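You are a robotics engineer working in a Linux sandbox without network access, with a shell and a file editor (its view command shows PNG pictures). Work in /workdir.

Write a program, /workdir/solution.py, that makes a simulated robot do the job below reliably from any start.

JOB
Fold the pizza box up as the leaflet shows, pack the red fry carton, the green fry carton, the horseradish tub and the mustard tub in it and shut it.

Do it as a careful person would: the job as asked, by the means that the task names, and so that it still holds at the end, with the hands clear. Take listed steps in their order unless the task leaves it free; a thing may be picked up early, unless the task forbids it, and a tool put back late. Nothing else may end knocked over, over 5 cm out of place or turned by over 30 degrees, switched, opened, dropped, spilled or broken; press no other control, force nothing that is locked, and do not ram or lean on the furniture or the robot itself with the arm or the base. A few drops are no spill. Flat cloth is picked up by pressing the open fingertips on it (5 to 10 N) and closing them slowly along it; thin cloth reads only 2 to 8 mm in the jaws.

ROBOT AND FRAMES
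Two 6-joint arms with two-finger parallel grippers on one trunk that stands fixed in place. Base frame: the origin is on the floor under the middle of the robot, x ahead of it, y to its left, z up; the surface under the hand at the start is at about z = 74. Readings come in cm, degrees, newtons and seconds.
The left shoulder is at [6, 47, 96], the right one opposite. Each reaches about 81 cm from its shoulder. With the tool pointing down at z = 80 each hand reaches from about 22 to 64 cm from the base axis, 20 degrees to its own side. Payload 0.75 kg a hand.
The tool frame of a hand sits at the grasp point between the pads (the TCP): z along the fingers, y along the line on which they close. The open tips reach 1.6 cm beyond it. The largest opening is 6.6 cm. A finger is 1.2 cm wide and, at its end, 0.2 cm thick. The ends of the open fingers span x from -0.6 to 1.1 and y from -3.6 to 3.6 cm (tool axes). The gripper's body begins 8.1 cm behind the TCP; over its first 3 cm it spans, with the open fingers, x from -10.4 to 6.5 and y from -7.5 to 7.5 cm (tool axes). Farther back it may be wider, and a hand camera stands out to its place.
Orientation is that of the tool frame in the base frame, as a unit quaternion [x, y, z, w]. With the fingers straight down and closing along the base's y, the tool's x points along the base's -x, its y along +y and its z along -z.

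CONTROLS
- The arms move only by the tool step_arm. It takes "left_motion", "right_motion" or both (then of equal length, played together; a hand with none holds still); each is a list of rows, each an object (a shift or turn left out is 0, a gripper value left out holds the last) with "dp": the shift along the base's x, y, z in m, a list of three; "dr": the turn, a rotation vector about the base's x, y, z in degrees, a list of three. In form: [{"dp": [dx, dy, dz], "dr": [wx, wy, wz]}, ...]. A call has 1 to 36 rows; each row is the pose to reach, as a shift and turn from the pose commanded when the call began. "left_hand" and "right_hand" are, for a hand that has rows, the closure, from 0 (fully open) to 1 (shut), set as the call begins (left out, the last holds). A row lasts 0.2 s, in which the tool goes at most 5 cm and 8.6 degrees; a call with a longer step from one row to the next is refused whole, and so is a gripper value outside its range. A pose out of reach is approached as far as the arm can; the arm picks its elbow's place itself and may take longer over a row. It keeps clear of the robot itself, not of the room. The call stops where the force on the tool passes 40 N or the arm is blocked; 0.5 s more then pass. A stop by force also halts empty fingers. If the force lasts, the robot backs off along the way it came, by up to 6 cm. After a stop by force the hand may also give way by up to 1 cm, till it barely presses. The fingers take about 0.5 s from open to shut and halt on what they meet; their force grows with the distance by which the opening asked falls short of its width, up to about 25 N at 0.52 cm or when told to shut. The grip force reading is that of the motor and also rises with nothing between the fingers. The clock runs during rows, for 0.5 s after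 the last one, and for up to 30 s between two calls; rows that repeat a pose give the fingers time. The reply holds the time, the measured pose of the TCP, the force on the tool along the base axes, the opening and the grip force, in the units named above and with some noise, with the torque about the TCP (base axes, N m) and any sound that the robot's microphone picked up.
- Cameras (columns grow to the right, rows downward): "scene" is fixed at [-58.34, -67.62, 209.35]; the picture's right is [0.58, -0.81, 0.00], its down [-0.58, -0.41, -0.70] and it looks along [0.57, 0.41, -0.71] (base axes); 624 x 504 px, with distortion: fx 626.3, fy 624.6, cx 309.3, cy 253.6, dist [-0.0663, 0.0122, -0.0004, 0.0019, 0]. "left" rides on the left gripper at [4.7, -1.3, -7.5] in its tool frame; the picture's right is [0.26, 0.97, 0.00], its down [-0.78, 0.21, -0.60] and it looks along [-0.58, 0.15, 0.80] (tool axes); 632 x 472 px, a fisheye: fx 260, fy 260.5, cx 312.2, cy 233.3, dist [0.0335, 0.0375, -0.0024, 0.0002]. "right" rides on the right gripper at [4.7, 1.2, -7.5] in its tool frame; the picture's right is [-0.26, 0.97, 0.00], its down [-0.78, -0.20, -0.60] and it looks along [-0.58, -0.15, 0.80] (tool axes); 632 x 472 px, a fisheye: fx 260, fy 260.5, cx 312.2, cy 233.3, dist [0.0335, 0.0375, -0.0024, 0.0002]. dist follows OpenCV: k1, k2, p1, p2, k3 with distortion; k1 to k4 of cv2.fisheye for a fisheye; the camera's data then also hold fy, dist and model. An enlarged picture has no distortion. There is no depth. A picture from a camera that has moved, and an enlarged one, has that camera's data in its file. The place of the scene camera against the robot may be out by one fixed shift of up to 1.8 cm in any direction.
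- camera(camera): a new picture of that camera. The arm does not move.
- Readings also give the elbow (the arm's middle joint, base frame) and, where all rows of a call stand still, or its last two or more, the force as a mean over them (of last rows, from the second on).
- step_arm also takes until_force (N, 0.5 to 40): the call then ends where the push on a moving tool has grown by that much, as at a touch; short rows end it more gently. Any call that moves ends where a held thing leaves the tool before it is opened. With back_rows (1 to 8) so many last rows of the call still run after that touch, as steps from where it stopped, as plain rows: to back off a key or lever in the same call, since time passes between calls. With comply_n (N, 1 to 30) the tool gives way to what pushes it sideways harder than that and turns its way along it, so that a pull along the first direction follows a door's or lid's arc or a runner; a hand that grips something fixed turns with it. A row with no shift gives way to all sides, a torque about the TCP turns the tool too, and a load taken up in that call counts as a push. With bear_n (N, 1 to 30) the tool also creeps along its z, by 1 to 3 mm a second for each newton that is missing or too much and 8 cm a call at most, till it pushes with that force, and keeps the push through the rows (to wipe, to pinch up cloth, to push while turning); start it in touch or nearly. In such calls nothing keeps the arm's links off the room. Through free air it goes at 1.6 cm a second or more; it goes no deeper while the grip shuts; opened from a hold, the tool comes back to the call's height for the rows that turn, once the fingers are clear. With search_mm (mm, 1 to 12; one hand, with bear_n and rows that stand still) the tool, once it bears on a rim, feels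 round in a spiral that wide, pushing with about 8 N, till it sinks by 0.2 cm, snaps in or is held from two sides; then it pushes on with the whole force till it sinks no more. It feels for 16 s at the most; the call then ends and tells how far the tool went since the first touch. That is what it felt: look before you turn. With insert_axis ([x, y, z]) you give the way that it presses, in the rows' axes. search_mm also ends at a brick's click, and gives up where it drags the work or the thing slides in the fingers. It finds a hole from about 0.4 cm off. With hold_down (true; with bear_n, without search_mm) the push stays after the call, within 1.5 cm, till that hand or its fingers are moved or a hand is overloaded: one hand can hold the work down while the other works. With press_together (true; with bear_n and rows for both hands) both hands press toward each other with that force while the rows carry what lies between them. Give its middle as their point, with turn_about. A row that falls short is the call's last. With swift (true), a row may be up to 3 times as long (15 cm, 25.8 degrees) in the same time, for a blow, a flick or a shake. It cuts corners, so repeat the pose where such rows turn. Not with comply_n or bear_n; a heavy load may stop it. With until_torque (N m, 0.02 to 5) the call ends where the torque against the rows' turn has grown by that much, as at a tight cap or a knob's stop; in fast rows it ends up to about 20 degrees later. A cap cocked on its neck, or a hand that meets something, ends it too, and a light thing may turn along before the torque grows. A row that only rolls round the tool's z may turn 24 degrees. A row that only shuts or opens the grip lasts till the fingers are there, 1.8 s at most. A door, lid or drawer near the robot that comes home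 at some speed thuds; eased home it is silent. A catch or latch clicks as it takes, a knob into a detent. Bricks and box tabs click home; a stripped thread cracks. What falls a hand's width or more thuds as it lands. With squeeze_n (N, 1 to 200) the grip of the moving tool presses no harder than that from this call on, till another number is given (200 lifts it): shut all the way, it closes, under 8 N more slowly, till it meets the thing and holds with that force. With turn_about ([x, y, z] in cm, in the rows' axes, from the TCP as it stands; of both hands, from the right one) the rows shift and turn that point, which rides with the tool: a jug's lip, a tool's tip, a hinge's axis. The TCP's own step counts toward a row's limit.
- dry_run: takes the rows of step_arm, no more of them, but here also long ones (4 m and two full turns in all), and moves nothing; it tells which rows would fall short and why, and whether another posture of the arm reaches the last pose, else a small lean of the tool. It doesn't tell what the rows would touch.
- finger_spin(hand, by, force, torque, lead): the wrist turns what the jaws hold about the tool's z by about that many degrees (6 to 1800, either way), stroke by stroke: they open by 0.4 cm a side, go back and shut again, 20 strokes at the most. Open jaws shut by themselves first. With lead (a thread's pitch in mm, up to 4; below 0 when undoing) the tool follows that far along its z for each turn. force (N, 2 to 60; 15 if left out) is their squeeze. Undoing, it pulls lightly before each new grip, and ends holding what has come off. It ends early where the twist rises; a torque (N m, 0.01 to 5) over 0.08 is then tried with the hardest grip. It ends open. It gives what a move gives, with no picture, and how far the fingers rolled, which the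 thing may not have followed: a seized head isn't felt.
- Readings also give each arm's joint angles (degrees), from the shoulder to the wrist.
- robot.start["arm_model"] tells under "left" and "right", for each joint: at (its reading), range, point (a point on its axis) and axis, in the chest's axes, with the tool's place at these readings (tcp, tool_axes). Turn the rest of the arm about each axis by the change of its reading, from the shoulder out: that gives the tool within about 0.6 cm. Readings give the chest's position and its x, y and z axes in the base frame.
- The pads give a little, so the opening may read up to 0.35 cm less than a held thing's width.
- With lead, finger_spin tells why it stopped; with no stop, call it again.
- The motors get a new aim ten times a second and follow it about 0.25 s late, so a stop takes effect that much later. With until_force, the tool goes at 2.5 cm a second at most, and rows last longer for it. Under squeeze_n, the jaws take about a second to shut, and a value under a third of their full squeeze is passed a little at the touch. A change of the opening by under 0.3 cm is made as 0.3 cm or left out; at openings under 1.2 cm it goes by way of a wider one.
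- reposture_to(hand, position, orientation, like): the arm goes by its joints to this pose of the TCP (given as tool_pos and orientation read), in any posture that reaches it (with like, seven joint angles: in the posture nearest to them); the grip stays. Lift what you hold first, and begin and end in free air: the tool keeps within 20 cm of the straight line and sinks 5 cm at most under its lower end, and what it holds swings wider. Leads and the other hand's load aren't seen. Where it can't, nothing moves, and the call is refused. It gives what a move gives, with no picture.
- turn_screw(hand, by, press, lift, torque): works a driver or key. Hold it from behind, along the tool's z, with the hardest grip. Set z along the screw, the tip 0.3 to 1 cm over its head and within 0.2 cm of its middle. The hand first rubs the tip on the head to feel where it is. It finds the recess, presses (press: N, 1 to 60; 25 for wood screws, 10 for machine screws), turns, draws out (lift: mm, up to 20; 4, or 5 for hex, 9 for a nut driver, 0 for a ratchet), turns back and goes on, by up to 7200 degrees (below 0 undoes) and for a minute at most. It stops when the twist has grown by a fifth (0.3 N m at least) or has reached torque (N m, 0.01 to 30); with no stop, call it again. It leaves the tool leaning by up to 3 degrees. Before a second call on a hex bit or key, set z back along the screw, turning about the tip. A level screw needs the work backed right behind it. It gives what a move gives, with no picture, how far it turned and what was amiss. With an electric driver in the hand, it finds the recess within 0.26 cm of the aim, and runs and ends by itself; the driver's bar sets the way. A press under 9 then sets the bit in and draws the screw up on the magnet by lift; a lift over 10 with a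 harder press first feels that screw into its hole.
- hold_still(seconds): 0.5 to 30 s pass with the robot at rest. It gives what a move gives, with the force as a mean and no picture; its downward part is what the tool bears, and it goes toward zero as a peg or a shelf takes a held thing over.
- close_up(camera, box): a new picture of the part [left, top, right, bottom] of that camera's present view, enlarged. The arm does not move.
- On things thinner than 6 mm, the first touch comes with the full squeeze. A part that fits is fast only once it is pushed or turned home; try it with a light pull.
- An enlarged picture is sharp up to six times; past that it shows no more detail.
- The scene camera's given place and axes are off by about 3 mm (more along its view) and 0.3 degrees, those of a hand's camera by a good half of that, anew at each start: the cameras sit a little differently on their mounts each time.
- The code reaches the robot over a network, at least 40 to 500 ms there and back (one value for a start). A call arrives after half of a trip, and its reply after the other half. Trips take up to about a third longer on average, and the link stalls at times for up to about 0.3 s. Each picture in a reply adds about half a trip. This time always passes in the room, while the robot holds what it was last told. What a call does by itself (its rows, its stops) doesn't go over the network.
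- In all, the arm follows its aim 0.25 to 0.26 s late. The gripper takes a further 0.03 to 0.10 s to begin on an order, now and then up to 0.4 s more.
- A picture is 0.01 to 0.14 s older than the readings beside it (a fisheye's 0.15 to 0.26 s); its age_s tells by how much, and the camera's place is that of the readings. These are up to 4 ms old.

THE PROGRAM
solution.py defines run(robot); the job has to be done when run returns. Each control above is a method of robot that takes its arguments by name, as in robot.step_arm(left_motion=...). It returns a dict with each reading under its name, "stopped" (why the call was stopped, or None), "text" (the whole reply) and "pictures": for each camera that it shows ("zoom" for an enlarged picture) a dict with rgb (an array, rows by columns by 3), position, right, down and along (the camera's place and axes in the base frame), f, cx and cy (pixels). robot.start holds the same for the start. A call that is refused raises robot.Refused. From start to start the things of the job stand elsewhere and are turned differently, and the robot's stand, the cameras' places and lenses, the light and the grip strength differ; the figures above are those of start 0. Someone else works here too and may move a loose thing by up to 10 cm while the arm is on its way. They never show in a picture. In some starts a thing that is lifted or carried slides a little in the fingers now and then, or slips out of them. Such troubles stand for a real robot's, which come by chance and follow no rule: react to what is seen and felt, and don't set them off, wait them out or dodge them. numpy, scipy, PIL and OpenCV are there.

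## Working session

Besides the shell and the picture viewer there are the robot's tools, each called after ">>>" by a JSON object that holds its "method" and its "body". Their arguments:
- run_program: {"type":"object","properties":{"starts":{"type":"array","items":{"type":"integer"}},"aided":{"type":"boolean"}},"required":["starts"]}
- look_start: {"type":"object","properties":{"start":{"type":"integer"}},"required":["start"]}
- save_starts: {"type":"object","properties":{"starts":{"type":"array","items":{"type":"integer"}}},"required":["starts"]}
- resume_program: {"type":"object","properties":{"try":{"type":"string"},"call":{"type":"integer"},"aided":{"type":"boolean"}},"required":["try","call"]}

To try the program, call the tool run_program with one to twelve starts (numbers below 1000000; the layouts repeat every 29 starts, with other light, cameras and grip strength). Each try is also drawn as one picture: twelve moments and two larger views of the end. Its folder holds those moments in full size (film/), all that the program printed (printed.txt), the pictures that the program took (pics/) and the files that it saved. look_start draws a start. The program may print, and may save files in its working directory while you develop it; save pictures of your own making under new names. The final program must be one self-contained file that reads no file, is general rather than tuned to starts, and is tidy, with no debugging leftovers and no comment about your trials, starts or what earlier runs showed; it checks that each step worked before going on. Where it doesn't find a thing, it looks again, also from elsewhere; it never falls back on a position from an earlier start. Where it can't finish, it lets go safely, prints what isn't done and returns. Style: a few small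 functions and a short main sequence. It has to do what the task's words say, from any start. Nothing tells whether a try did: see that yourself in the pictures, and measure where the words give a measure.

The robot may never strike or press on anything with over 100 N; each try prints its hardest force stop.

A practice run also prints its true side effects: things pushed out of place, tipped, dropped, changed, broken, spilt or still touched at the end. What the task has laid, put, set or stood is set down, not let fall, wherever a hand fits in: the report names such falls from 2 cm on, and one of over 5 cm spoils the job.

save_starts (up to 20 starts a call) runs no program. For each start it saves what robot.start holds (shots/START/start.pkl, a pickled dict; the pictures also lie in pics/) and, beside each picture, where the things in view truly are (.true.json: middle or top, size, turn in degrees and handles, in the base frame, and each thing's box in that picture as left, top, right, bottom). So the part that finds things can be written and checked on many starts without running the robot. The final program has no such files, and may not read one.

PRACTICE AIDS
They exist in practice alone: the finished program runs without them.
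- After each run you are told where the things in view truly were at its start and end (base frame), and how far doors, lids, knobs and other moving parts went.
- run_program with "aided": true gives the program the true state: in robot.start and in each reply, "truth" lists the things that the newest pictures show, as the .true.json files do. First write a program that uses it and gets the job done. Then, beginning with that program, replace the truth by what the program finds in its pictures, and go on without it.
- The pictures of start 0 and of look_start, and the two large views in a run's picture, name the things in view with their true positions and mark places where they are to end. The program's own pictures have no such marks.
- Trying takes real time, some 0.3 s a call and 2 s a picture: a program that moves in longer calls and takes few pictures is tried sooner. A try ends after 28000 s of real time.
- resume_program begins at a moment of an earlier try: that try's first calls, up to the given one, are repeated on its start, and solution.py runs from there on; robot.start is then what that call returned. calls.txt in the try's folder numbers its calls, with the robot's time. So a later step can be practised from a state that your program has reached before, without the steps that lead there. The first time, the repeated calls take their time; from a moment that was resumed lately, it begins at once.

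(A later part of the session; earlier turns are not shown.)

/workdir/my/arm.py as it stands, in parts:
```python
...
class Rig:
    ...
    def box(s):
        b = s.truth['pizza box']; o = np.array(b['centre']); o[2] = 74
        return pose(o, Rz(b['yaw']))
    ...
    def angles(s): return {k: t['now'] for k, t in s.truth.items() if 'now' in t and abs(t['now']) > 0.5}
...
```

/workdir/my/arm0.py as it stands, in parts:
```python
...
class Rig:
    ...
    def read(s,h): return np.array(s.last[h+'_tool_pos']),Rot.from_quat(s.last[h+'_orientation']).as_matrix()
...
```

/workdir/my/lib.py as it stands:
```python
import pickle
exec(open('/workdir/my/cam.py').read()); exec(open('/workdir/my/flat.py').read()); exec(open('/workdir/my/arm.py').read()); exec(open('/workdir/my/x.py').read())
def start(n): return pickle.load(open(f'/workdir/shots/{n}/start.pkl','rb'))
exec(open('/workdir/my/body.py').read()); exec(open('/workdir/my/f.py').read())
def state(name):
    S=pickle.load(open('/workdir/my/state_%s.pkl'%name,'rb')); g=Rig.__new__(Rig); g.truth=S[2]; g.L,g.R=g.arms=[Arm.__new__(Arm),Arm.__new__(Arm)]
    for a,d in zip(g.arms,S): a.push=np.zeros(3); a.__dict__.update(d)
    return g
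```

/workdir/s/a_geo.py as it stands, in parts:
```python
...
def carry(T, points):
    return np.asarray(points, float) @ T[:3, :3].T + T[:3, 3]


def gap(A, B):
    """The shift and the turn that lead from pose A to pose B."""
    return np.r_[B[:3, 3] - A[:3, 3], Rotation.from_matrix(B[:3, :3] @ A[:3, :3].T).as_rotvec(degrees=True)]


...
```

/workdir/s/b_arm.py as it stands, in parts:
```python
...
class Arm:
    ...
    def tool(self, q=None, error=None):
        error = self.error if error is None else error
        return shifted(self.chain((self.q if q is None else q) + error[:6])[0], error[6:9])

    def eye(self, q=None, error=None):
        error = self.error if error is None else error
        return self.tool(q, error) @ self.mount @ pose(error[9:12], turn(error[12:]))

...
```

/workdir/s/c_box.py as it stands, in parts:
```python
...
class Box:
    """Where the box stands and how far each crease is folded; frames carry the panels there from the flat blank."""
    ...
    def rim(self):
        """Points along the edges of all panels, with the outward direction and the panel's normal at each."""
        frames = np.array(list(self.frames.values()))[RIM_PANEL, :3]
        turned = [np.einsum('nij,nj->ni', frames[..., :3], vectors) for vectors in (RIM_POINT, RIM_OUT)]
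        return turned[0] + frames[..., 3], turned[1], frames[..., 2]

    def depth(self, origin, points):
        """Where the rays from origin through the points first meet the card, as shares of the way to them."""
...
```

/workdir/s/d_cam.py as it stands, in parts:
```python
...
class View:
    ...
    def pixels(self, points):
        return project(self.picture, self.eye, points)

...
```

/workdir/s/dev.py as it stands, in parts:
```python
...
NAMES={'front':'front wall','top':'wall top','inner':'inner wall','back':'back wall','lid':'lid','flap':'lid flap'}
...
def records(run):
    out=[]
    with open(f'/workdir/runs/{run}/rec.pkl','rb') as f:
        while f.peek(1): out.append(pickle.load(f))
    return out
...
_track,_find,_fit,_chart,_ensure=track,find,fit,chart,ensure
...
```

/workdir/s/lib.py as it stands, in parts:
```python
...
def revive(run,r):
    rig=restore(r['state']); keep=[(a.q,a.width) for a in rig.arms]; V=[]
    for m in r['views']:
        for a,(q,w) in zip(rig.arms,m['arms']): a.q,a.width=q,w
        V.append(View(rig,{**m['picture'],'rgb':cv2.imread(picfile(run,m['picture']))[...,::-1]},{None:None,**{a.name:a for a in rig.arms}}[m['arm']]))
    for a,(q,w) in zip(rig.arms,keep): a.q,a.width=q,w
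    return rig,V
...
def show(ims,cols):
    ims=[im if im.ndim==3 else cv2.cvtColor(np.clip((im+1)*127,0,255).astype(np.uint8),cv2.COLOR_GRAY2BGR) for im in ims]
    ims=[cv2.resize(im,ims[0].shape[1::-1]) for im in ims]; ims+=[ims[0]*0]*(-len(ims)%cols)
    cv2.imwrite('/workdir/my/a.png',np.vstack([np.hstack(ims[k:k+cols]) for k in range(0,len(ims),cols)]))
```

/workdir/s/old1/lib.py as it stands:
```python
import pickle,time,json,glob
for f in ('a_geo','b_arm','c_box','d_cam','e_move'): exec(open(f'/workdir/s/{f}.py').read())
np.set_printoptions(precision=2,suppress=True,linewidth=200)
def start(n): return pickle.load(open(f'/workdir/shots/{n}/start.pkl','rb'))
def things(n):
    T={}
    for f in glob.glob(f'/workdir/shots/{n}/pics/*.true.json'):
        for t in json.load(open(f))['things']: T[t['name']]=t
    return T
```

```bash
cd /workdir/runs; for s in 11 14 16 18 21 22 25 27 28; do echo == $s; sed -n '/^-- .* shut/,$p' 078_start$s/res.txt | cut -c1-150 | head -${N:-17}; done
```

```text
== 11
-- 567 shut lid
hold (270, 35, -1)
  seen off 571 [-0.49  0.42 -0.02] 0.79
shut (-1, 0)
  seen off 578 [-0.5   0.45 -0.11] 0.82
STOP stopped in row 3 (right hand): the force on the tool passed its limit at 40 N (the readings are from after the
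[589 1058s] lid [  4. -10.   8.] | 38.0 6.9 74.9 -172.0 4 inner=99 back=6 lid=85 flap=146
  seen off 595 [-0.05 -4.1   0.36] 0.59 lid 60/92 flap 67/148 W- 94/70
[595 1062s] let go | 36.2 9.1 74.1 -174.0  back=0 lid=92 flap=148
tuck (1, 0)
[600 1079s] tucking [-5.  4.  3.] | 36.2 9.1 74.1 -174.0  BE+=92
[601 1083s] tucking [-6.  2.  6.] | 36.2 9.1 74.1 -174.0  lid=96
[602 1085s] tucking [ 4. -4. -6.] | 36.2 9.1 74.1 -174.0 
[604 1093s] tucking [ 4. -2. -5.] | 36.2 9.1 74.1 -174.0  lid=98
  seen off 610 [-0.41 -1.42  1.01] 0.73 back 3/12
[610 1100s] NOT DONE shut lid | 36.1 9.0 74.1 -175.0  back=12 lid=52 flap=90
slide left (array([ 0. , -5. ,  0.4]), 0, 0, 1)
== 14
-- 658 shut lid
hold (270, 35, -1)
shut (-1, 0)
[679 1339s] lid [ 1. -3. -4.] | 36.4 2.9 74.1 -174.0  back=90 lid=53 BE-=90
[684 1345s] let go | 36.4 3.0 74.1 -174.0  lid=65
tuck (1, 0)
[689 1359s] tucking [-5.  8.  4.] | 36.4 3.0 74.1 -174.0  back=86 lid=72 flap=108
[690 1361s] tucking [-4.  4.  5.] | 36.4 3.0 74.1 -174.0  lid=80
[691 1364s] tucking [ 4. -4. -7.] | 36.3 2.6 74.1 -174.0  lid=92 flap=88
[693 1372s] tucking [ 3. -2. -5.] | 36.3 2.6 74.1 -174.0  back=88 lid=94 flap=86
[698 1380s] DONE shut lid | 36.3 2.6 74.1 -174.0 
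== 16
-- 605 shut lid
hold (270, 35, -1)
shut (-1, 0)
[628 1291s] lid [ 1. -2. -3.] | 35.4 4.6 74.1 -171.0  back=90 lid=52
  seen off 633 [ 0.26 -0.28 -0.16] 0.66
[633 1297s] let go | 35.4 4.6 74.1 -171.0  lid=68
tuck (1, 0)
[638 1311s] tucking [-5.  7.  4.] | 35.3 4.6 74.1 -171.0  back=86 lid=75 flap=112 BE+=92 BE-=90
[639 1313s] tucking [-4.  4.  4.] | 35.3 4.6 74.1 -171.0  lid=82 BE+=90
[640 1316s] tucking [ 3. -2. -7.] | 35.3 4.5 74.1 -171.0  back=88 lid=92 flap=88
[642 1324s] tucking [ 2. -2. -4.] | 35.3 4.5 74.1 -171.0  back=90 lid=90 flap=90
[647 1333s] DONE shut lid | 35.3 4.5 74.1 -171.0  inner=98 back=88 lid=92 flap=87
== 18
-- 559 shut lid
hold (270, 35, -1)
shut (-1, 0)
  seen off 571 [0.06 0.56 0.61] 0.76
STOP stopped in row 7 (right hand): the force on the tool passed its limit at 40 N (the readings are from after the
[582 1121s] lid [-0. -5.  1.] | 36.6 4.4 74.1 -175.0  back=26 lid=110 W+=146 W-=146 BE-=110
  seen off 587 [ 0.24 -1.13  0.01] 0.64 back 80/29 lid 72/115 W+ 97/155 W- 95/156 BE- 96/111
[587 1126s] let go | 36.5 4.5 74.1 -175.0  back=29 lid=115 W+=155 BE+=112 W-=156
tuck (1, 0)
[592 1138s] tucking [-4.  3.  4.] | 36.5 4.5 74.1 -175.0 
[593 1142s] tucking [-6.  3.  9.] | 36.4 4.5 74.1 -175.0  lid=120 W+=166 W-=168
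[594 1144s] tucking [ 5. -8. -6.] | 36.4 4.6 74.1 -175.0  lid=122 W+=168 W-=170
[596 1153s] tucking [ 3. -2. -6.] | 36.2 4.8 74.1 -174.0 
  seen off 603 [-0.01  0.39  0.31] 0.63
[603 1161s] NOT DONE shut lid | 36.2 4.8 74.1 -174.0  lid=76 W+=100 BE+=99 W-=102 BE-=92
hold (270, 35, -1)
  seen off 607 [-0.    0.54  0.2 ] 0.73 flap 86/63
== 21
-- 609 shut lid
hold (270, 35, -1)
shut (-1, 0)
[631 1145s] lid [ 1. -1. -2.] | 35.4 4.8 74.1 -175.0  back=90 lid=50
  seen off 636 [ 0.33 -0.09  0.31] 0.70
[636 1150s] let go | 35.4 4.8 74.1 -175.0  lid=65
tuck (1, 0)
[639 1160s] tucking [-3.  6.  4.] | 35.4 4.8 74.1 -175.0  back=86 lid=72 flap=107 BE-=91
[640 1163s] tucking [-4.  5.  5.] | 35.3 4.8 74.1 -175.0  lid=81 BE+=90
[641 1165s] tucking [ 5. -4. -8.] | 35.2 4.4 74.1 -175.0  inner=99 back=88 lid=92 flap=87
[643 1174s] tucking [ 3. -2. -6.] | 35.2 4.4 74.1 -175.0  back=90
  seen off 649 [ 0.52 -0.28  0.88] 0.88
[649 1181s] DONE shut lid | 35.2 4.4 74.1 -175.0  back=88 lid=94 flap=86
== 22
-- 566 shut lid
hold (270, 35, -1)
  seen off 570 [-0.08 -0.2  -0.48] 0.70
shut (1, 0)
[588 1022s] lid [ 0.  3. -3.] | 36.3 -3.1 74.1 -8.0  back=90 lid=50
  seen off 594 [ 0.   -0.23  0.23] 0.60
[594 1026s] let go | 36.1 -3.4 74.1 -8.0  lid=63 BE-=92
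tuck (-1, 0)
[599 1047s] tucking [-5. -7.  4.] | 36.1 -3.5 74.1 -8.0  back=85 lid=72 flap=113
[600 1050s] tucking [-5. -3.  5.] | 36.1 -3.4 74.1 -8.0  lid=79 flap=110 BE-=89
[601 1052s] tucking [ 4.  3. -6.] | 35.9 -3.0 74.1 -8.0  back=88 lid=92 flap=88
[603 1060s] tucking [ 3.  3. -6.] | 35.9 -3.0 74.1 -8.0  back=90 BE-=92
[608 1067s] DONE shut lid | 35.9 -2.9 74.1 -7.0  back=88 lid=94 flap=86
== 25
-- 544 shut lid
hold (270, 35, -1)
  seen off 548 [-0.77  0.07 -0.15] 0.94
shut (-1, 0)
  seen off 556 [-0.78  0.1  -0.23] 0.91
STOP stopped in row 4 (right hand): the force on the tool passed its limit at 40 N (the readings are from after the
STOP stopped in row 3 (right hand): the force on the tool passed its limit at 40 N (the readings are from after the
[567 1157s] lid [ 6. -9.  5.] | 40.3 8.6 74.1 -178.0  front=90 back=-0 lid=85 flap=146 FE-=91
  seen off 573 [-0.78  0.17  0.14] 0.84 back 91/-0 flap 67/149
[573 1162s] let go | 38.2 11.3 74.1 179.0  lid=90 flap=149 BE-=92
[573 1162s] TROUBLE Failed('no posture reaches the work') [('shut', 1346), ('choose', 759)] | 38.2 11.3 74.1 179.0 
  seen off 583 [-0.74  0.06  0.27] 0.71 flap 64/90
slide left (array([ 0. , -3. ,  0.4]), 75, 0, -1)
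  seen off 588 [-0.74  0.07  0.19] 0.61 back 91/12
STOP stopped in row 3 (left hand): the force on the tool passed its limit at 49 N (the readings are from after the 
  seen off 596 [-0.74 -4.45  0.42] 0.73 back 91/12 BE+ 100/86
[596 1216s] dragged | 38.2 11.3 74.1 179.0  back=12 lid=52 flap=90 BE+=86 BE-=89
== 27
-- 512 shut lid
hold (270, 35, -1)
shut (-1, 0)
STOP stopped in row 7 (right hand): the force on the tool passed its limit at 40 N (the readings are from after the
STOP stopped in row 7 (right hand): the force on the tool passed its limit at 41 N (the readings are from after the
[534 991s] lid [ 0. -4.  1.] | 37.1 4.3 74.1 -175.0  back=11 lid=125 W+=152 W-=153 BE-=111
  seen off 540 [ 0.16 -3.77  0.85] 0.62 back 99/14 lid 93/128 W+ 100/163 W- 99/164 BE- 95/111
[540 995s] let go | 37.1 4.3 74.1 -175.0  back=14 lid=128 W+=163 BE+=112 W-=164
[540 995s] TROUBLE Failed('no posture reaches the work') [('shut', 1346), ('choose', 759)] | 37.1 4.3 74.1 -175.0 
  seen off 551 [ 0.12 -2.93  0.97] 0.59 lid 94/82
hold (270, 35, -1)
  seen off 556 [ 0.16 -1.76  1.73] 0.36
  seen off 561 [ 0.04 -0.09  1.95] 0.48
  seen off 566 [0.01 0.19 1.76] 0.43
shut (-1, 0)
  seen off 574 [-0.09  0.94  1.51] 0.24
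  seen off 579 [-0.68  1.67 -0.81] 0.44
== 28
-- 562 shut lid
hold (270, 35, -1)
shut (-1, 0)
[585 1201s] lid [ 0. -3. -3.] | 35.8 3.4 74.1 -175.0  back=90 lid=55
[590 1207s] let go | 35.8 3.4 74.1 -175.0  lid=69
tuck (1, 0)
[595 1221s] tucking [-4.  7.  4.] | 35.8 3.5 74.1 -175.0  lid=71 flap=115
[596 1224s] tucking [-4.  6.  5.] | 35.8 3.5 74.1 -175.0  back=88 lid=82
[597 1226s] tucking [ 4. -2. -6.] | 35.8 3.4 74.1 -175.0  lid=92 flap=88 BE+=90
[599 1235s] tucking [ 4. -2. -6.] | 35.8 3.5 74.1 -175.0  back=90 lid=90 flap=91
[604 1242s] DONE shut lid | 35.8 3.4 74.1 -175.0  back=88 lid=92 flap=87 BE-=90
```

```bash
cut -c1-130 /tmp/all.txt | grep -v " ok "; grep -c " ok " /tmp/all.txt
```

```text
29
```

```bash
cd /workdir/runs; show(){ echo == $1; awk -v a=$2 -v b=$3 '$1>=a && $1<=b' 078_start$1/log.txt | sed 's/ *\] */]/g; s/\[ */[/g; s/  */ /g' | awk -F'|' '{split($1,u," "); match($1,/F\[[^]]*\]/); print u[1],"L",substr($1,RSTART,RLENGTH),$2,substr($3,1,20)}'; }; show 11 578 589; show 14 668 679;  show 18 571 582; show 25 556 567; show 27 523 534; show 28 574 585
```

```text
== 11
578 L F[-0. -0. 4.]  r [40.79 -31.98 83.77]e[0.1 0. 0.2 -0.4 -0.7 -0.1]F[2. -0. -0.]w0.0   
579 L F[1. -0. 3.]  r [40.58 -31.89 83.66]e[-0. 0.1 0.1 0.2 0.2 0.2]F[-1. 1. 2.]w0.0   
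580 L F[0. -1. 3.]  r [40.64 -31.99 83.44]e[0. -0. -0.1 -0. -0.1 0.1]F[-4. 0. 4.]w0.0   
581 L F[0. 0. 2.]  r [38.57 -16.36 94.92]e[0.1 -0.2 -0.1 -0.2 0.1 -0.1]F[-0. -0. -6.]w0.0   
582 L F[-0. 0. 3.]  r [38.79 -14.74 88.61]e[0.6 -0.4 0.2 0. -0.3 -1.]F[0. -3. 5.]w6.6   
583 L F[0. 8. 5.]  r [40.02 -13.65 83.8]e[2.1 -1.4 1.2 1.3 -1.2 -2.8]F[-7. -16. 17.]w6.6   
584 L F[0. 12. 6.]  r [40.24 -12.37 83.7]e[2.7 -2.8 0.7 0.2 -1.2 -3.3]F[-8. -27. 18.]w6.61   
585 L F[-0. 4. 2.]  r [40.64 -11.91 83.71]e[3.3 -3.5 0.7 -0.1 -1.6 -3.6]F[2. -2. 0.]w6.6   stopped in row 3 (r
586 L F[1. 13. 5.]  r [41.18 -10.42 83.76]e[4. -3.3 1.2 -0.1 -1.4 -5.]F[-5. -29. 15.]w6.61   
587 L F[0. 14. 5.]  r [41.19 -9.7 83.85]e[4.1 -3.4 1.5 0.3 -1.3 -4.9]F[-4. -29. 13.]w6.62   
588 L F[0. 15. 6.]  r [41.08 -8.4 84.12]e[4.1 -2.6 2. 1.2 -2. -4.8]F[1. -20. 12.]w6.62   
589 L F[-0. 12. 4.]  r [40.75 -6.72 84.18]e[3.8 -1.6 2.4 1.8 -2.6 -3.8]F[4. -10. 8.]w6.61   
== 14
669 L F[-1. -0. 14.]  r [40.02 -32.52 83.48]e[-0.1 -0.2 0.2 -0.5 -0.8 -0.]F[-3. 1. 3.]w0.0   
670 L F[-1. -0. 14.]  r [40.02 -32.37 83.37]e[-0. -0. 0.1 -0.1 0.2 -0.]F[-6. 0. 4.]w0.0   
671 L F[-1. 0. 12.]  r [38.42 -17.55 94.34]e[-0.1 -0.1 -0.2 -0.4 0.3 0.2]F[-0. 0. -6.]w0.0   
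672 L F[-1. -1. 13.]  r [38.2 -14.61 88.4]e[-0. -0. 0. -0.1 0.2 -0.3]F[-6. -4. 4.]w6.58   
673 L F[-2. 0. 14.]  r [38.08 -12.68 82.5]e[0.1 -0.1 -0.1 0. 0.1 -0.3]F[-5. -5. 3.]w6.58   
674 L F[-1. -0. 13.]  r [37.76 -9.98 82.98]e[0.1 -0.1 -0.1 -0. -0.1 -0.4]F[-6. -4. 3.]w6.58   
675 L F[-0. -1. 13.]  r [37.75 -8.76 82.97]e[0.2 -0.1 0. 0. -0.1 -0.5]F[-6. -6. 4.]w6.58   
676 L F[-0. 0. 13.]  r [37.92 -7.62 82.6]e[0.5 -0.3 -0. -0. -0.2 -1.]F[-4. -7. 6.]w6.58   
677 L F[-1. 0. 14.]  r [37.91 -7.03 82.1]e[0.5 -0.5 -0.2 -0.2 0.3 -1.1]F[1. -3. -5.]w6.58   
678 L F[-1. 0. 13.]  r [37.83 -6.47 82.01]e[0.5 -0.4 -0.1 -0.2 0.6 -1.1]F[-0. -4. -4.]w6.58   
679 L F[-0. 1. 13.]  r [37.74 -5.74 81.7]e[0.5 -0.3 -0.1 -0.2 0.4 -1.]F[1. -3. -4.]w6.58   
== 18
571 L F[-0. 0. 0.]  r [39.43 -32.22 83.18]e[-0.3 -0.2 0.1 -1. -0.6 -0.8]F[1. 1. 3.]w0.0   
572 L F[0. 1. 1.]  r [39.36 -31.71 83.13]e[-0.4 0.1 0.1 -0.4 0.2 0.3]F[-5. 0. 2.]w0.0   
573 L F[0. 0. 0.]  r [39.89 -31.93 82.96]e[0.2 -0.1 -0.1 0. -0. 0.1]F[-5. 2. 3.]w0.0   
574 L F[0. 1. 0.]  r [37.82 -15.02 95.15]e[-0.2 -0. -0.1 -0.2 0.4 -0.2]F[-0. -1. -6.]w0.0   
575 L F[0. 1. 0.]  r [38.24 -13.4 89.85]e[0.3 0.5 1.5 2.1 -0.1 -0.6]F[-3. -2. 14.]w6.59   
576 L F[-2. 1. -0.]  r [39.18 -10.08 89.29]e[1.4 1.8 6.7 6.8 -2.8 -0.5]F[3. 3. -1.]w6.59   stopped in row 7 (r
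577 L F[1. -0. -0.]  r [38.16 -9.05 84.38]e[0.7 0.1 1.3 1.3 -1.6 -0.4]F[1. -2. 3.]w6.59   
578 L F[2. 2. 0.]  r [38.25 -8.62 84.19]e[0.9 -0.7 1.2 0.7 -1.3 -1.2]F[-6. -10. 7.]w6.56   
579 L F[1. 6. 0.]  r [38.86 -8. 84.11]e[1.6 -1.4 1.5 0.9 -1.3 -2.1]F[-7. -16. 11.]w6.51   
580 L F[2. 5. 1.]  r [38.87 -7.01 84.09]e[1.7 -1.1 1.8 1.4 -1.3 -2.3]F[-3. -11. 7.]w6.53   
581 L F[1. 5. 2.]  r [38.86 -6.3 83.71]e[1.7 -1. 1.6 1.3 -1.6 -2.]F[1. -7. 3.]w6.53   
582 L F[1. 4. 1.]  r [38.2 -5.34 83.14]e[1.2 -0.7 1.4 1.4 -1.2 -1.2]F[-0. -5. 1.]w6.56   
== 25
556 L F[-1. -0. 11.]  r [39.53 -30.97 83.93]e[0.5 -0.1 0.2 -0.2 -1.1 0.7]F[2. 1. 1.]w0.0   
557 L F[-2. 0. 11.]  r [39.15 -30.94 83.79]e[0.1 -0.1 0. 0.1 0.1 -0.4]F[3. -1. -0.]w0.0   
558 L F[-0. -0. 11.]  r [38.91 -30.77 83.74]e[-0.1 0.1 -0. 0.1 0.2 0.]F[2. -1. -2.]w0.0   
559 L F[-2. -1. 10.]  r [37.87 -15.25 94.88]e[-0.1 0. -0. -0.1 0. 0.5]F[-0. -1. -5.]w0.0   
560 L F[-0. 0. 12.]  r [38.15 -13.39 88.63]e[0.3 -0.2 0.2 0.1 -0.4 -0.]F[-6. -7. 6.]w6.6   
561 L F[1. 7. 15.]  r [39.66 -12.9 83.66]e[2. -1.8 1. 0.7 -1.3 -2.4]F[-9. -24. 23.]w6.6   
562 L F[-3. 4. 3.]  r [40.25 -11.95 83.72]e[2.7 -3.5 0.7 -0.3 -1.5 -2.7]F[2. -2. 1.]w6.6   stopped in row 4 (r
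563 L F[1. 13. 8.]  r [40.98 -10.64 83.81]e[3.5 -3.4 0.8 -0.3 -1.4 -4.8]F[-6. -32. 14.]w6.6   
564 L F[-2. 5. 3.]  r [41.36 -10.2 83.78]e[4. -4.3 1.2 0.1 -1.5 -5.]F[4. 0. -0.]w6.6   stopped in row 3 (r
565 L F[-0. 12. 8.]  r [41.8 -8.82 83.9]e[4.5 -3.7 1.6 0.5 -1.7 -5.7]F[-6. -30. 17.]w6.6   
566 L F[-1. 10. 8.]  r [41.72 -7.35 84.2]e[4.4 -2.7 2. 1. -2.6 -4.8]F[4. -17. 6.]w6.6   
567 L F[-0. 9. 6.]  r [41.15 -5.7 84.31]e[3.9 -1.7 2.5 1.6 -3.1 -3.7]F[6. -9. 5.]w6.6   
== 27
524 L F[-0. -0. 2.]  r [40.54 -31.76 83.38]e[0.6 -0.2 0.3 -0.2 -1.7 0.4]F[-5. 1. 4.]w0.0   
525 L F[-1. -1. 2.]  r [39.89 -31.55 83.06]e[-0.1 0. 0. -0. 0.3 0.]F[2. -0. 2.]w0.0   
526 L F[-0. -1. 2.]  r [38.08 -16.19 94.69]e[-0.2 -0.2 -0.1 -0.1 0.5 0.3]F[-1. -2. -5.]w0.0   
527 L F[-1. 0. 2.]  r [38.08 -13. 90.09]e[-0. 0.7 1.7 2.3 -0.9 -0.1]F[-5. -3. 13.]w6.59   
528 L F[-1. 1. -0.]  r [37.8 -9.31 89.51]e[-0.1 2.4 6.9 7.2 -3.3 1.5]F[4. 5. -0.]w6.59   stopped in row 7 (r
529 L F[-1. 0. -0.]  r [38.41 -8.01 89.36]e[0.8 1. 6.3 6.4 -3.5 0.8]F[2. -0. 2.]w6.59   stopped in row 7 (r
530 L F[-0. 1. 1.]  r [38.29 -7.77 84.72]e[0.8 0. 1.8 1.4 -1.4 -0.8]F[-5. -6. 8.]w6.58   
531 L F[-0. 0. -0.]  r [38.3 -7.1 83.83]e[1. -0.6 1.2 0.7 -0.9 -1.5]F[-6. -12. 8.]w6.56   
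532 L F[1. 1. 0.]  r [38.22 -6.22 83.51]e[1. -0.5 1.2 0.8 -0.7 -1.3]F[-2. -8. 1.]w6.56   
533 L F[0. 0. 0.]  r [38.15 -5.63 83.41]e[1. -0.5 1.3 0.9 -1. -1.1]F[-1. -6. 2.]w6.58   
534 L F[1. 0. 1.]  r [37.87 -4.63 83.16]e[0.8 -0.1 1.4 1.2 -0.8 -1.]F[0. -4. 1.]w6.59   
== 28
574 L F[-3. 2. 16.]  r [40.19 -32.23 83.9]e[0.6 -0.3 0.6 -0.1 -1.5 -0.5]F[-4. 1. 4.]w0.0   
575 L F[-2. 2. 17.]  r [39.37 -31.67 83.22]e[-0.2 0.2 -0. 0. 0.2 0.4]F[2. -2. 2.]w0.0   
576 L F[-3. 2. 16.]  r [39.76 -31.98 83.29]e[0.2 -0.1 0. -0. -0.1 -0.3]F[-5. 2. 4.]w0.0   
577 L F[-2. 2. 16.]  r [38.07 -16.68 94.52]e[-0. 0. -0.1 -0.3 0. 0.]F[-1. -1. -6.]w0.0   
578 L F[-4. 1. 16.]  r [37.94 -14.23 88.37]e[0.1 -0.1 -0. -0.4 0.1 -0.1]F[-6. -5. 3.]w6.55   
579 L F[-2. 1. 17.]  r [37.59 -12.05 82.55]e[-0.1 0. -0.1 -0.3 -0.2 0.2]F[-5. -4. 4.]w6.55   
580 L F[-3. 1. 16.]  r [37.36 -9.47 82.99]e[-0. -0.1 -0. -0.1 0. -0.]F[-5. -5. 3.]w6.55   
581 L F[-3. 3. 17.]  r [37.43 -8.32 82.96]e[0.2 -0.2 -0. -0. 0. -0.2]F[-5. -6. 4.]w6.55   
582 L F[-2. 2. 16.]  r [37.49 -7.18 82.71]e[0.4 -0.3 0.1 -0. -0. -0.5]F[-6. -7. 4.]w6.55   
583 L F[-2. 4. 16.]  r [37.62 -6.54 82.33]e[0.6 -0.4 0. -0.1 0.1 -1.]F[-0. -3. -2.]w6.55   
584 L F[-3. 2. 16.]  r [37.56 -5.92 82.19]e[0.5 -0.4 0. 0.1 -0.1 -0.9]F[0. -4. -4.]w6.55   
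585 L F[-3. 2. 17.]  r [37.41 -5.23 81.77]e[0.5 -0.3 0. 0. -0. -0.7]F[0. -3. -3.]w6.55   
```

```bash
cd /workdir/s; cat > t6.py <<'E'
exec(open('lib.py').read())
def truth_of(r):
    t=r['truth']; b=t.get('pizza box')
    return b and Box((*b['centre'][:2],b['yaw']),{**r['state']['box'][1],**r['expect'],**{k:t[v]['now'] for k,v in NAMES.items() if v in t}})
def wire(box,v,size=(400,300)):
    im=v.picture['rgb'][...,::-1].copy(); P=box.rim()[0]; vis=box.depth(v.eye[:3,3],P)>1-0.6/np.linalg.norm(P-v.eye[:3,3],axis=1)
    for p in v.pixels(P[vis]): cv2.circle(im,tuple(p.astype(int).tolist()),2,(0,255,0),-1)
    return cv2.resize(im,size,interpolation=cv2.INTER_AREA)
ims=[]
for s,n in ((11,578),(18,571),(25,556),(27,523),(14,668),(28,574),(16,617),(21,620)):
    run=f'078_start{s}'; R=[r for r in records(run) if r['kind']=='track' and r['state']['n']<=n]; r=R[-1]
    rig,V=revive(run,r); t=truth_of(r); sh=_track(rig,V,r['expect'],r['sure']); a=V[1].arm
    est=carry(rig.box.frames['lid'],(0,33.26,0)); tr=carry(t.frames['lid'],(0,33.26,0))
    print(s,r['state']['n'],'%.2f'%sh,[f"{k} {rig.box.angles[k]:.0f}/{t.angles[k]:.0f}" for k in ('back','lid','flap')],'edge err',est-tr,'hand corr',gap(a.tool(a.q,a.learnt),a.tool())[:3])
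    if s in (11,18,25,27,14,28): ims+=[wire(rig.box,v) for v in V[:2]]
show(ims,4)
E
python3 t6.py
```

```text
11 577 0.82 ['back 30/31', 'lid 1/-2', 'flap 67/64'] edge err [-0.61  0.79  0.61] hand corr [-0.01  0.1  -0.03]
18 570 0.76 ['back 29/28', 'lid 2/-2', 'flap 62/63'] edge err [0.32 1.33 1.42] hand corr [ 0.02 -0.02 -0.01]
25 555 0.91 ['back 33/32', 'lid -1/-2', 'flap 66/63'] edge err [-0.91  0.18  0.16] hand corr [ 0.02 -0.06 -0.04]
27 523 0.88 ['back 31/31', 'lid -1/-2', 'flap 64/64'] edge err [-0.22  0.31  0.02] hand corr [ 0.06 -0.01  0.1 ]
14 668 0.83 ['back 34/34', 'lid -4/-2', 'flap 67/64'] edge err [-0.29 -0.37 -0.5 ] hand corr [0.   0.14 0.07]
28 573 0.88 ['back 33/33', 'lid -3/-2', 'flap 64/64'] edge err [ 0.39 -0.21 -0.27] hand corr [-0.08  0.06  0.04]
16 616 0.73 ['back 32/32', 'lid -1/-2', 'flap 65/64'] edge err [ 0.25 -0.06  0.19] hand corr [ 0.16 -0.05  0.  ]
21 620 0.91 ['back 33/34', 'lid -2/-2', 'flap 60/64'] edge err [ 0.44 -0.46 -0.4 ] hand corr [ 0.16 -0.02  0.12]
```

View /workdir/my/a.png

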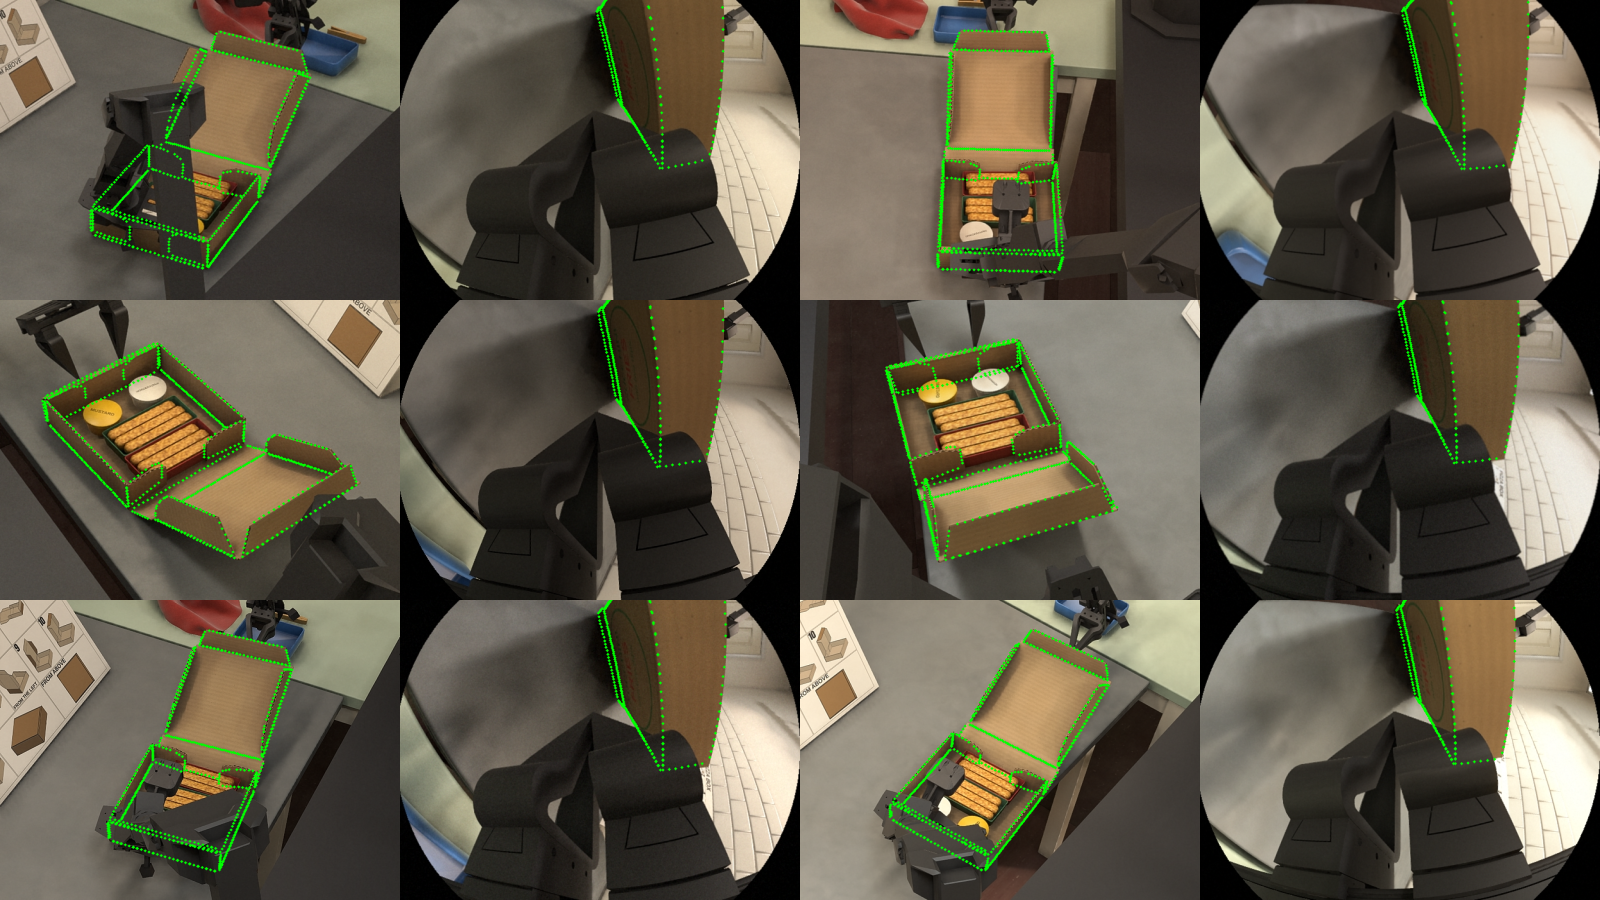

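```bash
cd /workdir/runs; for s in 20 23; do echo == $s; sed -n '/^-- .* pack red/,$p' 078_start$s/res.txt | grep -v "seen off" | cut -c1-150 | head -34; done
```

```text
== 20
-- 406 pack red fry carton
slide left (array([0. , 0. , 0.4]), 30, 0, -1)
[419 829s] dragged | 35.9 4.0 74.1 -174.0  back=33
find red fry carton 0.91 [ 51.8 -34.2  88. ]
   true [51.6, -34.3, 75.2]  in box [-11.61  39.73   0.  ] off [ 0.2  0.1 -1. ] 
transfer red fry carton (0, 0, 0, -1) [ 53.3  -16.9   91.55]
[427 849s] gripped 5.03 | 35.9 4.0 74.1 -174.0  lid=-2
[428 857s] over 5.03 | 35.9 4.0 74.1 -174.0 
slipped red fry carton 0.77 [-0.15  0.    0.  ] -0.14926033231087554
find red fry carton 0.88 [36.34  0.84  6.  ]
   true [36.0, 0.6, 75.5]  in box [0.26 3.39 0.3 ] off [0.34 0.24 0.  ] 
[441 878s] set down True | 35.9 4.0 74.1 -174.0 
shove (10, -1)
find red fry carton 0.69 [37.05 -3.17  8.  ]
   true [36.5, -1.8, 75.5]  in box [0.01 5.83 0.3 ] off [ 0.55 -1.37  1.  ] 
[455 901s] shoved | 35.9 4.0 74.1 -174.0  BE+=96
[455 901s] NOT DONE pack red fry carton | 35.9 4.0 74.1 -174.0 
[455 901s] NOT DONE pack red fry carton | 35.9 4.0 74.1 -174.0 
[455 901s] NOT DONE pack red fry carton | 35.9 4.0 74.1 -174.0 
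[455 901s] NOT DONE pack red fry carton | 35.9 4.0 74.1 -174.0 
== 23
-- 453 pack red fry carton
slide left (array([0. , 0. , 0.4]), 30, 0, -1)
[466 867s] dragged | 36.2 3.9 74.1 -170.0  back=34
find red fry carton 0.85 [ 57.5 -29.8 110. ]
   true [57.2, -29.8, 75.2]  in box [-14.83  36.83   0.  ] off [0.3 0.  0. ] 
transfer red fry carton (0, 180, 0, 1) [ 52.51 -14.62  96.55]
[474 886s] gripped 5.11 | 36.2 3.9 74.1 -170.0  lid=-1
[475 894s] over 5.11 | 36.2 3.9 74.1 -170.0 
slipped red fry carton 0.68 [0.15 0.   0.  ] 0.14805644370688484
find red fry carton 0.87 [37.37  0.98  8.  ]
   true [37.0, 0.7, 75.5]  in box [-0.23  3.29  0.3 ] off [ 0.37  0.28 -1.  ] 
[486 907s] set down True | 36.2 3.9 74.1 -170.0 
shove (10, -1)
find red fry carton 0.69 [38.06 -3.21  8.  ]
   true [37.5, -2.4, 75.5]  in box [-0.19  6.43  0.3 ] off [ 0.56 -0.81 -1.  ] 
[500 930s] shoved | 36.2 3.9 74.1 -170.0  BE+=91 BE-=90
[500 930s] NOT DONE pack red fry carton | 36.2 3.9 74.1 -170.0 
[500 930s] NOT DONE pack red fry carton | 36.2 3.9 74.1 -170.0 
[500 930s] NOT DONE pack red fry carton | 36.2 3.9 74.1 -170.0 
[500 930s] NOT DONE pack red fry carton | 36.2 3.9 74.1 -170.0 
```

```bash
cd /workdir/runs; for d in 078*; do echo == $d; sed '/^-- .* shut/,$d' $d/res.txt | grep -a "NOT DONE\|TROUBLE\|STOP\|pried False\|thud\|crack" | cut -c1-125 | sed 's/the force on the tool passed its limit at//; s/(the readings.*//' | head -9; done
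```

```text
== 078_start11
[77 153s] pried False | 40.6 10.0 74.1 178.0  S+=13
[128 242s] pried False | 40.4 10.0 74.1 180.0  S-=5
STOP stopped in row 2 (left hand): the held thing left the tool; the commanded pose is now the measured one
[294 538s] pried False | 39.6 10.4 74.1 -176.0  flap=2
[352 647s] NOT DONE fold_wing ('wing', 1) | 39.8 10.5 74.1 -176.0  back=37 flap=-1
== 078_start14
[134 265s] TROUBLE Failed('the box does not slide') [('raise_side', 1059), ('hold', 956), ('drag', 1018)] | 39.8 10.0 74.2 17
[163 319s] pried False | 39.9 9.9 74.1 177.0  S+=9
[212 418s] pried False | 40.0 9.9 74.1 177.0 
[225 438s] pried False | 40.0 9.9 74.1 177.0 
[238 460s] pried False | 39.9 10.0 74.1 177.0  S-=12
STOP stopped in row 7 (left hand):  40 N 
STOP stopped in row 5 (left hand):  40 N 
STOP stopped in row 9 (left hand):  40 N 
== 078_start16
[100 216s] pried False | 39.4 10.5 74.1 -180.0 
[114 239s] pried False | 39.4 10.5 74.1 -180.0  S+=14
[161 339s] pried False | 39.6 10.6 74.1 -180.0  S-=2
STOP stopped in row 2 (left hand):  40 N 
STOP stopped in row 2 (right hand):  47 N 
[336 691s] pried False | 39.0 11.0 74.1 -176.0  flap=6
[398 820s] NOT DONE fold_wing ('wing', 1) | 39.1 11.1 74.1 -175.0  back=36
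== 078_start18
[100 199s] pried False | 39.9 9.5 74.1 179.0 
[113 219s] pried False | 39.9 9.5 74.1 179.0  S+=11
[166 319s] pried False | 40.0 9.5 74.1 179.0  S-=4
STOP stopped in row 4 (right hand): the held thing left the tool; the commanded pose is now the measured one
[378 733s] NOT DONE fold_wing ('wing', 1) | 39.4 10.2 74.1 -176.0  back=36
== 078_start20
[154 312s] pried False | 39.2 9.9 74.1 178.0  S-=5
[455 901s] NOT DONE pack red fry carton | 35.9 4.0 74.1 -174.0 
[455 901s] NOT DONE pack red fry carton | 35.9 4.0 74.1 -174.0 
[455 901s] NOT DONE pack red fry carton | 35.9 4.0 74.1 -174.0 
[455 901s] NOT DONE pack red fry carton | 35.9 4.0 74.1 -174.0 
== 078_start21
[132 251s] pried False | 39.3 10.7 74.8 -174.0 4 back=4 S-=10 BE-=3
STOP stopped in row 2 (left hand): the held thing left the tool; the commanded pose is now the measured one
[340 621s] pried False | 39.1 10.5 74.1 -178.0  flap=5
== 078_start22
[158 284s] pried False | 39.9 -9.7 74.1 1.0  S+=5
== 078_start23
[148 281s] pried False | 39.3 10.1 74.1 -179.0 
[162 301s] pried False | 39.2 10.1 74.1 -179.0  S-=8
[329 609s] pried False | 38.7 10.7 74.1 -175.0  flap=8
[388 724s] NOT DONE fold_wing ('wing', 1) | 39.0 10.9 74.1 -173.0  back=37
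[500 930s] NOT DONE pack red fry carton | 36.2 3.9 74.1 -170.0 
[500 930s] NOT DONE pack red fry carton | 36.2 3.9 74.1 -170.0 
[500 930s] NOT DONE pack red fry carton | 36.2 3.9 74.1 -170.0 
[500 930s] NOT DONE pack red fry carton | 36.2 3.9 74.1 -170.0 
== 078_start25
[98 203s] pried False | 40.5 9.8 74.1 179.0 
[145 300s] pried False | 40.6 9.6 74.1 179.0  S-=6
STOP stopped in row 2 (left hand):  40 N 
[310 632s] pried False | 40.1 10.2 74.1 -177.0 
STOP stopped in row 2 (left hand):  40 N 
== 078_start26
== 078_start27
[117 233s] pried False | 40.3 10.0 74.1 178.0  S-=4
[271 514s] pried False | 39.5 10.7 74.1 -178.0  flap=10
== 078_start28
[98 210s] pried False | 39.7 10.0 74.1 179.0 
[111 231s] pried False | 39.8 10.0 74.1 179.0 
[161 334s] pried False | 39.8 10.1 74.1 180.0  S-=8sed: can't read 078_start26/res.txt: No such file or directory
```

```bash
cd /workdir/runs; for d in 078*; do [ -f $d/res.txt ] || continue; echo -n "${d:9}: "; sed -n '/^-- .* fold_wing/,/^-- .* fold_flap/p' $d/res.txt | grep -a "^crimp\|\] shut \|DONE" | sed -E 's/^crimp \(.wing., (-?1)\)/C\1/; s/^\[[^]]*\] shut ([0-9.]+) \[[^]]*\] \| [-0-9. ]*/w\1 /; s/^\[[^]]*\] (NOT DONE|DONE).*\| [-0-9. ]*/\1 /; s/(back|lid|BE.)=-?[0-9]+ ?//g' | tr '\n' ' '; echo; done; sed -n '/^-- .* raise_side/,/TROUBLE/p' 078_start14/res.txt | cut -c1-110 | head -30
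```

```text
11: C1 (1, 25) w0.0  NOT DONE flap=-1 C1 (-1, 15) w0.66 W+=172 DONE W+=98 C-1 (-1, 25) w0.54  DONE  
14: C1 (1, 5) w0.57 W+=172 DONE W+=99 C-1 (-1, 25) w0.42 W-=172 DONE W-=99 
16: C1 (1, 25) w0.0  NOT DONE  C1 (1, 5) w0.63 W+=172 DONE W+=99 C-1 (-1, 5) w0.68 W-=172 DONE W-=99 
18: C1 (1, 25) w0.0  NOT DONE  C1 (1, 5) w0.62 W+=172 DONE W+=99 C-1 (-1, 25) w0.49 W-=171 DONE W-=98 
20: C1 (-1, 15) w0.59 W+=172 DONE W+=98 C-1 (-1, 25) w0.59 W-=172 DONE W-=99 
21: C1 (-1, 15) w0.7 W+=172 DONE W+=98 C-1 (-1, 25) w0.64 W-=172 DONE W-=98 
22: C-1 (1, 15) w0.61 W-=172 DONE W-=99 C1 (1, 5) w0.58 W+=172 DONE W+=99 
23: C1 (1, 25) w0.0  NOT DONE  C1 (-1, 15) w0.7 W+=172 DONE W+=98 C-1 (-1, 5) w0.72 W-=172 DONE W-=98 
25: C1 (-1, 15) w0.66 W+=172 DONE W+=99 C-1 (-1, 25) w0.6 W-=172 DONE W-=99 
27: C1 (1, 5) w0.61 W+=172 DONE W+=99 C-1 (-1, 25) w0.62 W-=172 DONE W-=99 
28: C1 (-1, 15) w0.66 W+=172 DONE W+=99 C-1 (-1, 25) w0.62 W-=172 DONE W-=99 
-- 40 raise_side ('side', 1)
slide left (array([ 0. , -4. ,  0.4]), 60, 0, -1)
slide right (array([ 0. , 27. ,  0.4]), 15, 0, -1)
[59 138s] dragged | 39.5 10.3 74.2 167.0 
slide left (array([ 0. , -4. ,  0.4]), 75, 0, -1)
slide right (array([ 0. , 27. ,  0.4]), 0, 0, -1)
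[78 172s] dragged | 39.6 10.2 74.2 172.0 
slide left (array([ 0. , -4. ,  0.4]), 270, 0, 1)
slide right (array([ 0. , 27. ,  0.4]), 165, 0, 1)
[97 204s] dragged | 39.6 10.1 74.1 175.0 
slide left (array([ 0. , -4. ,  0.4]), 90, 0, -1)
slide right (array([ 0. , 27. ,  0.4]), 165, 0, 1)
[116 236s] dragged | 39.8 10.0 74.1 176.0 
slide left (array([ 0. , -4. ,  0.4]), 90, 0, -1)
slide right (array([ 0. , 27. ,  0.4]), 165, 0, 1)
[134 265s] dragged | 39.8 10.0 74.2 177.0 
[134 265s] TROUBLE Failed('the box does not slide') [('raise_side', 1059), ('hold', 956), ('drag', 1018)] | 39
-- 191 raise_side ('side', -1)
hold (105, 35, 1)
panel ('side', -1) (7, 1, 5)
[207 411s] taken 5.95 | 40.1 9.8 74.1 176.0 
[212 418s] pried False | 40.0 9.9 74.1 177.0 
[220 431s] taken 6.01 | 40.0 9.9 74.1 177.0 
[225 438s] pried False | 40.0 9.9 74.1 177.0 
[232 450s] taken 5.82 | 40.0 9.9 74.1 177.0  S-=2
  seen off 238 [-0.28 -0.12 -0.13] 0.70
[238 460s] pried False | 39.9 10.0 74.1 177.0  S-=12
[245 474s] taken 5.51 | 39.9 10.0 74.1 177.0 
[252 485s] pried True | 39.8 10.1 74.1 178.0  S-=24
[261 501s] top [ 2.  1. 16.] [ -3.     0.13 -14.91] | 39.2 10.6 74.1 -179.0  S-=146 FE-=-27 BE-=-27
```

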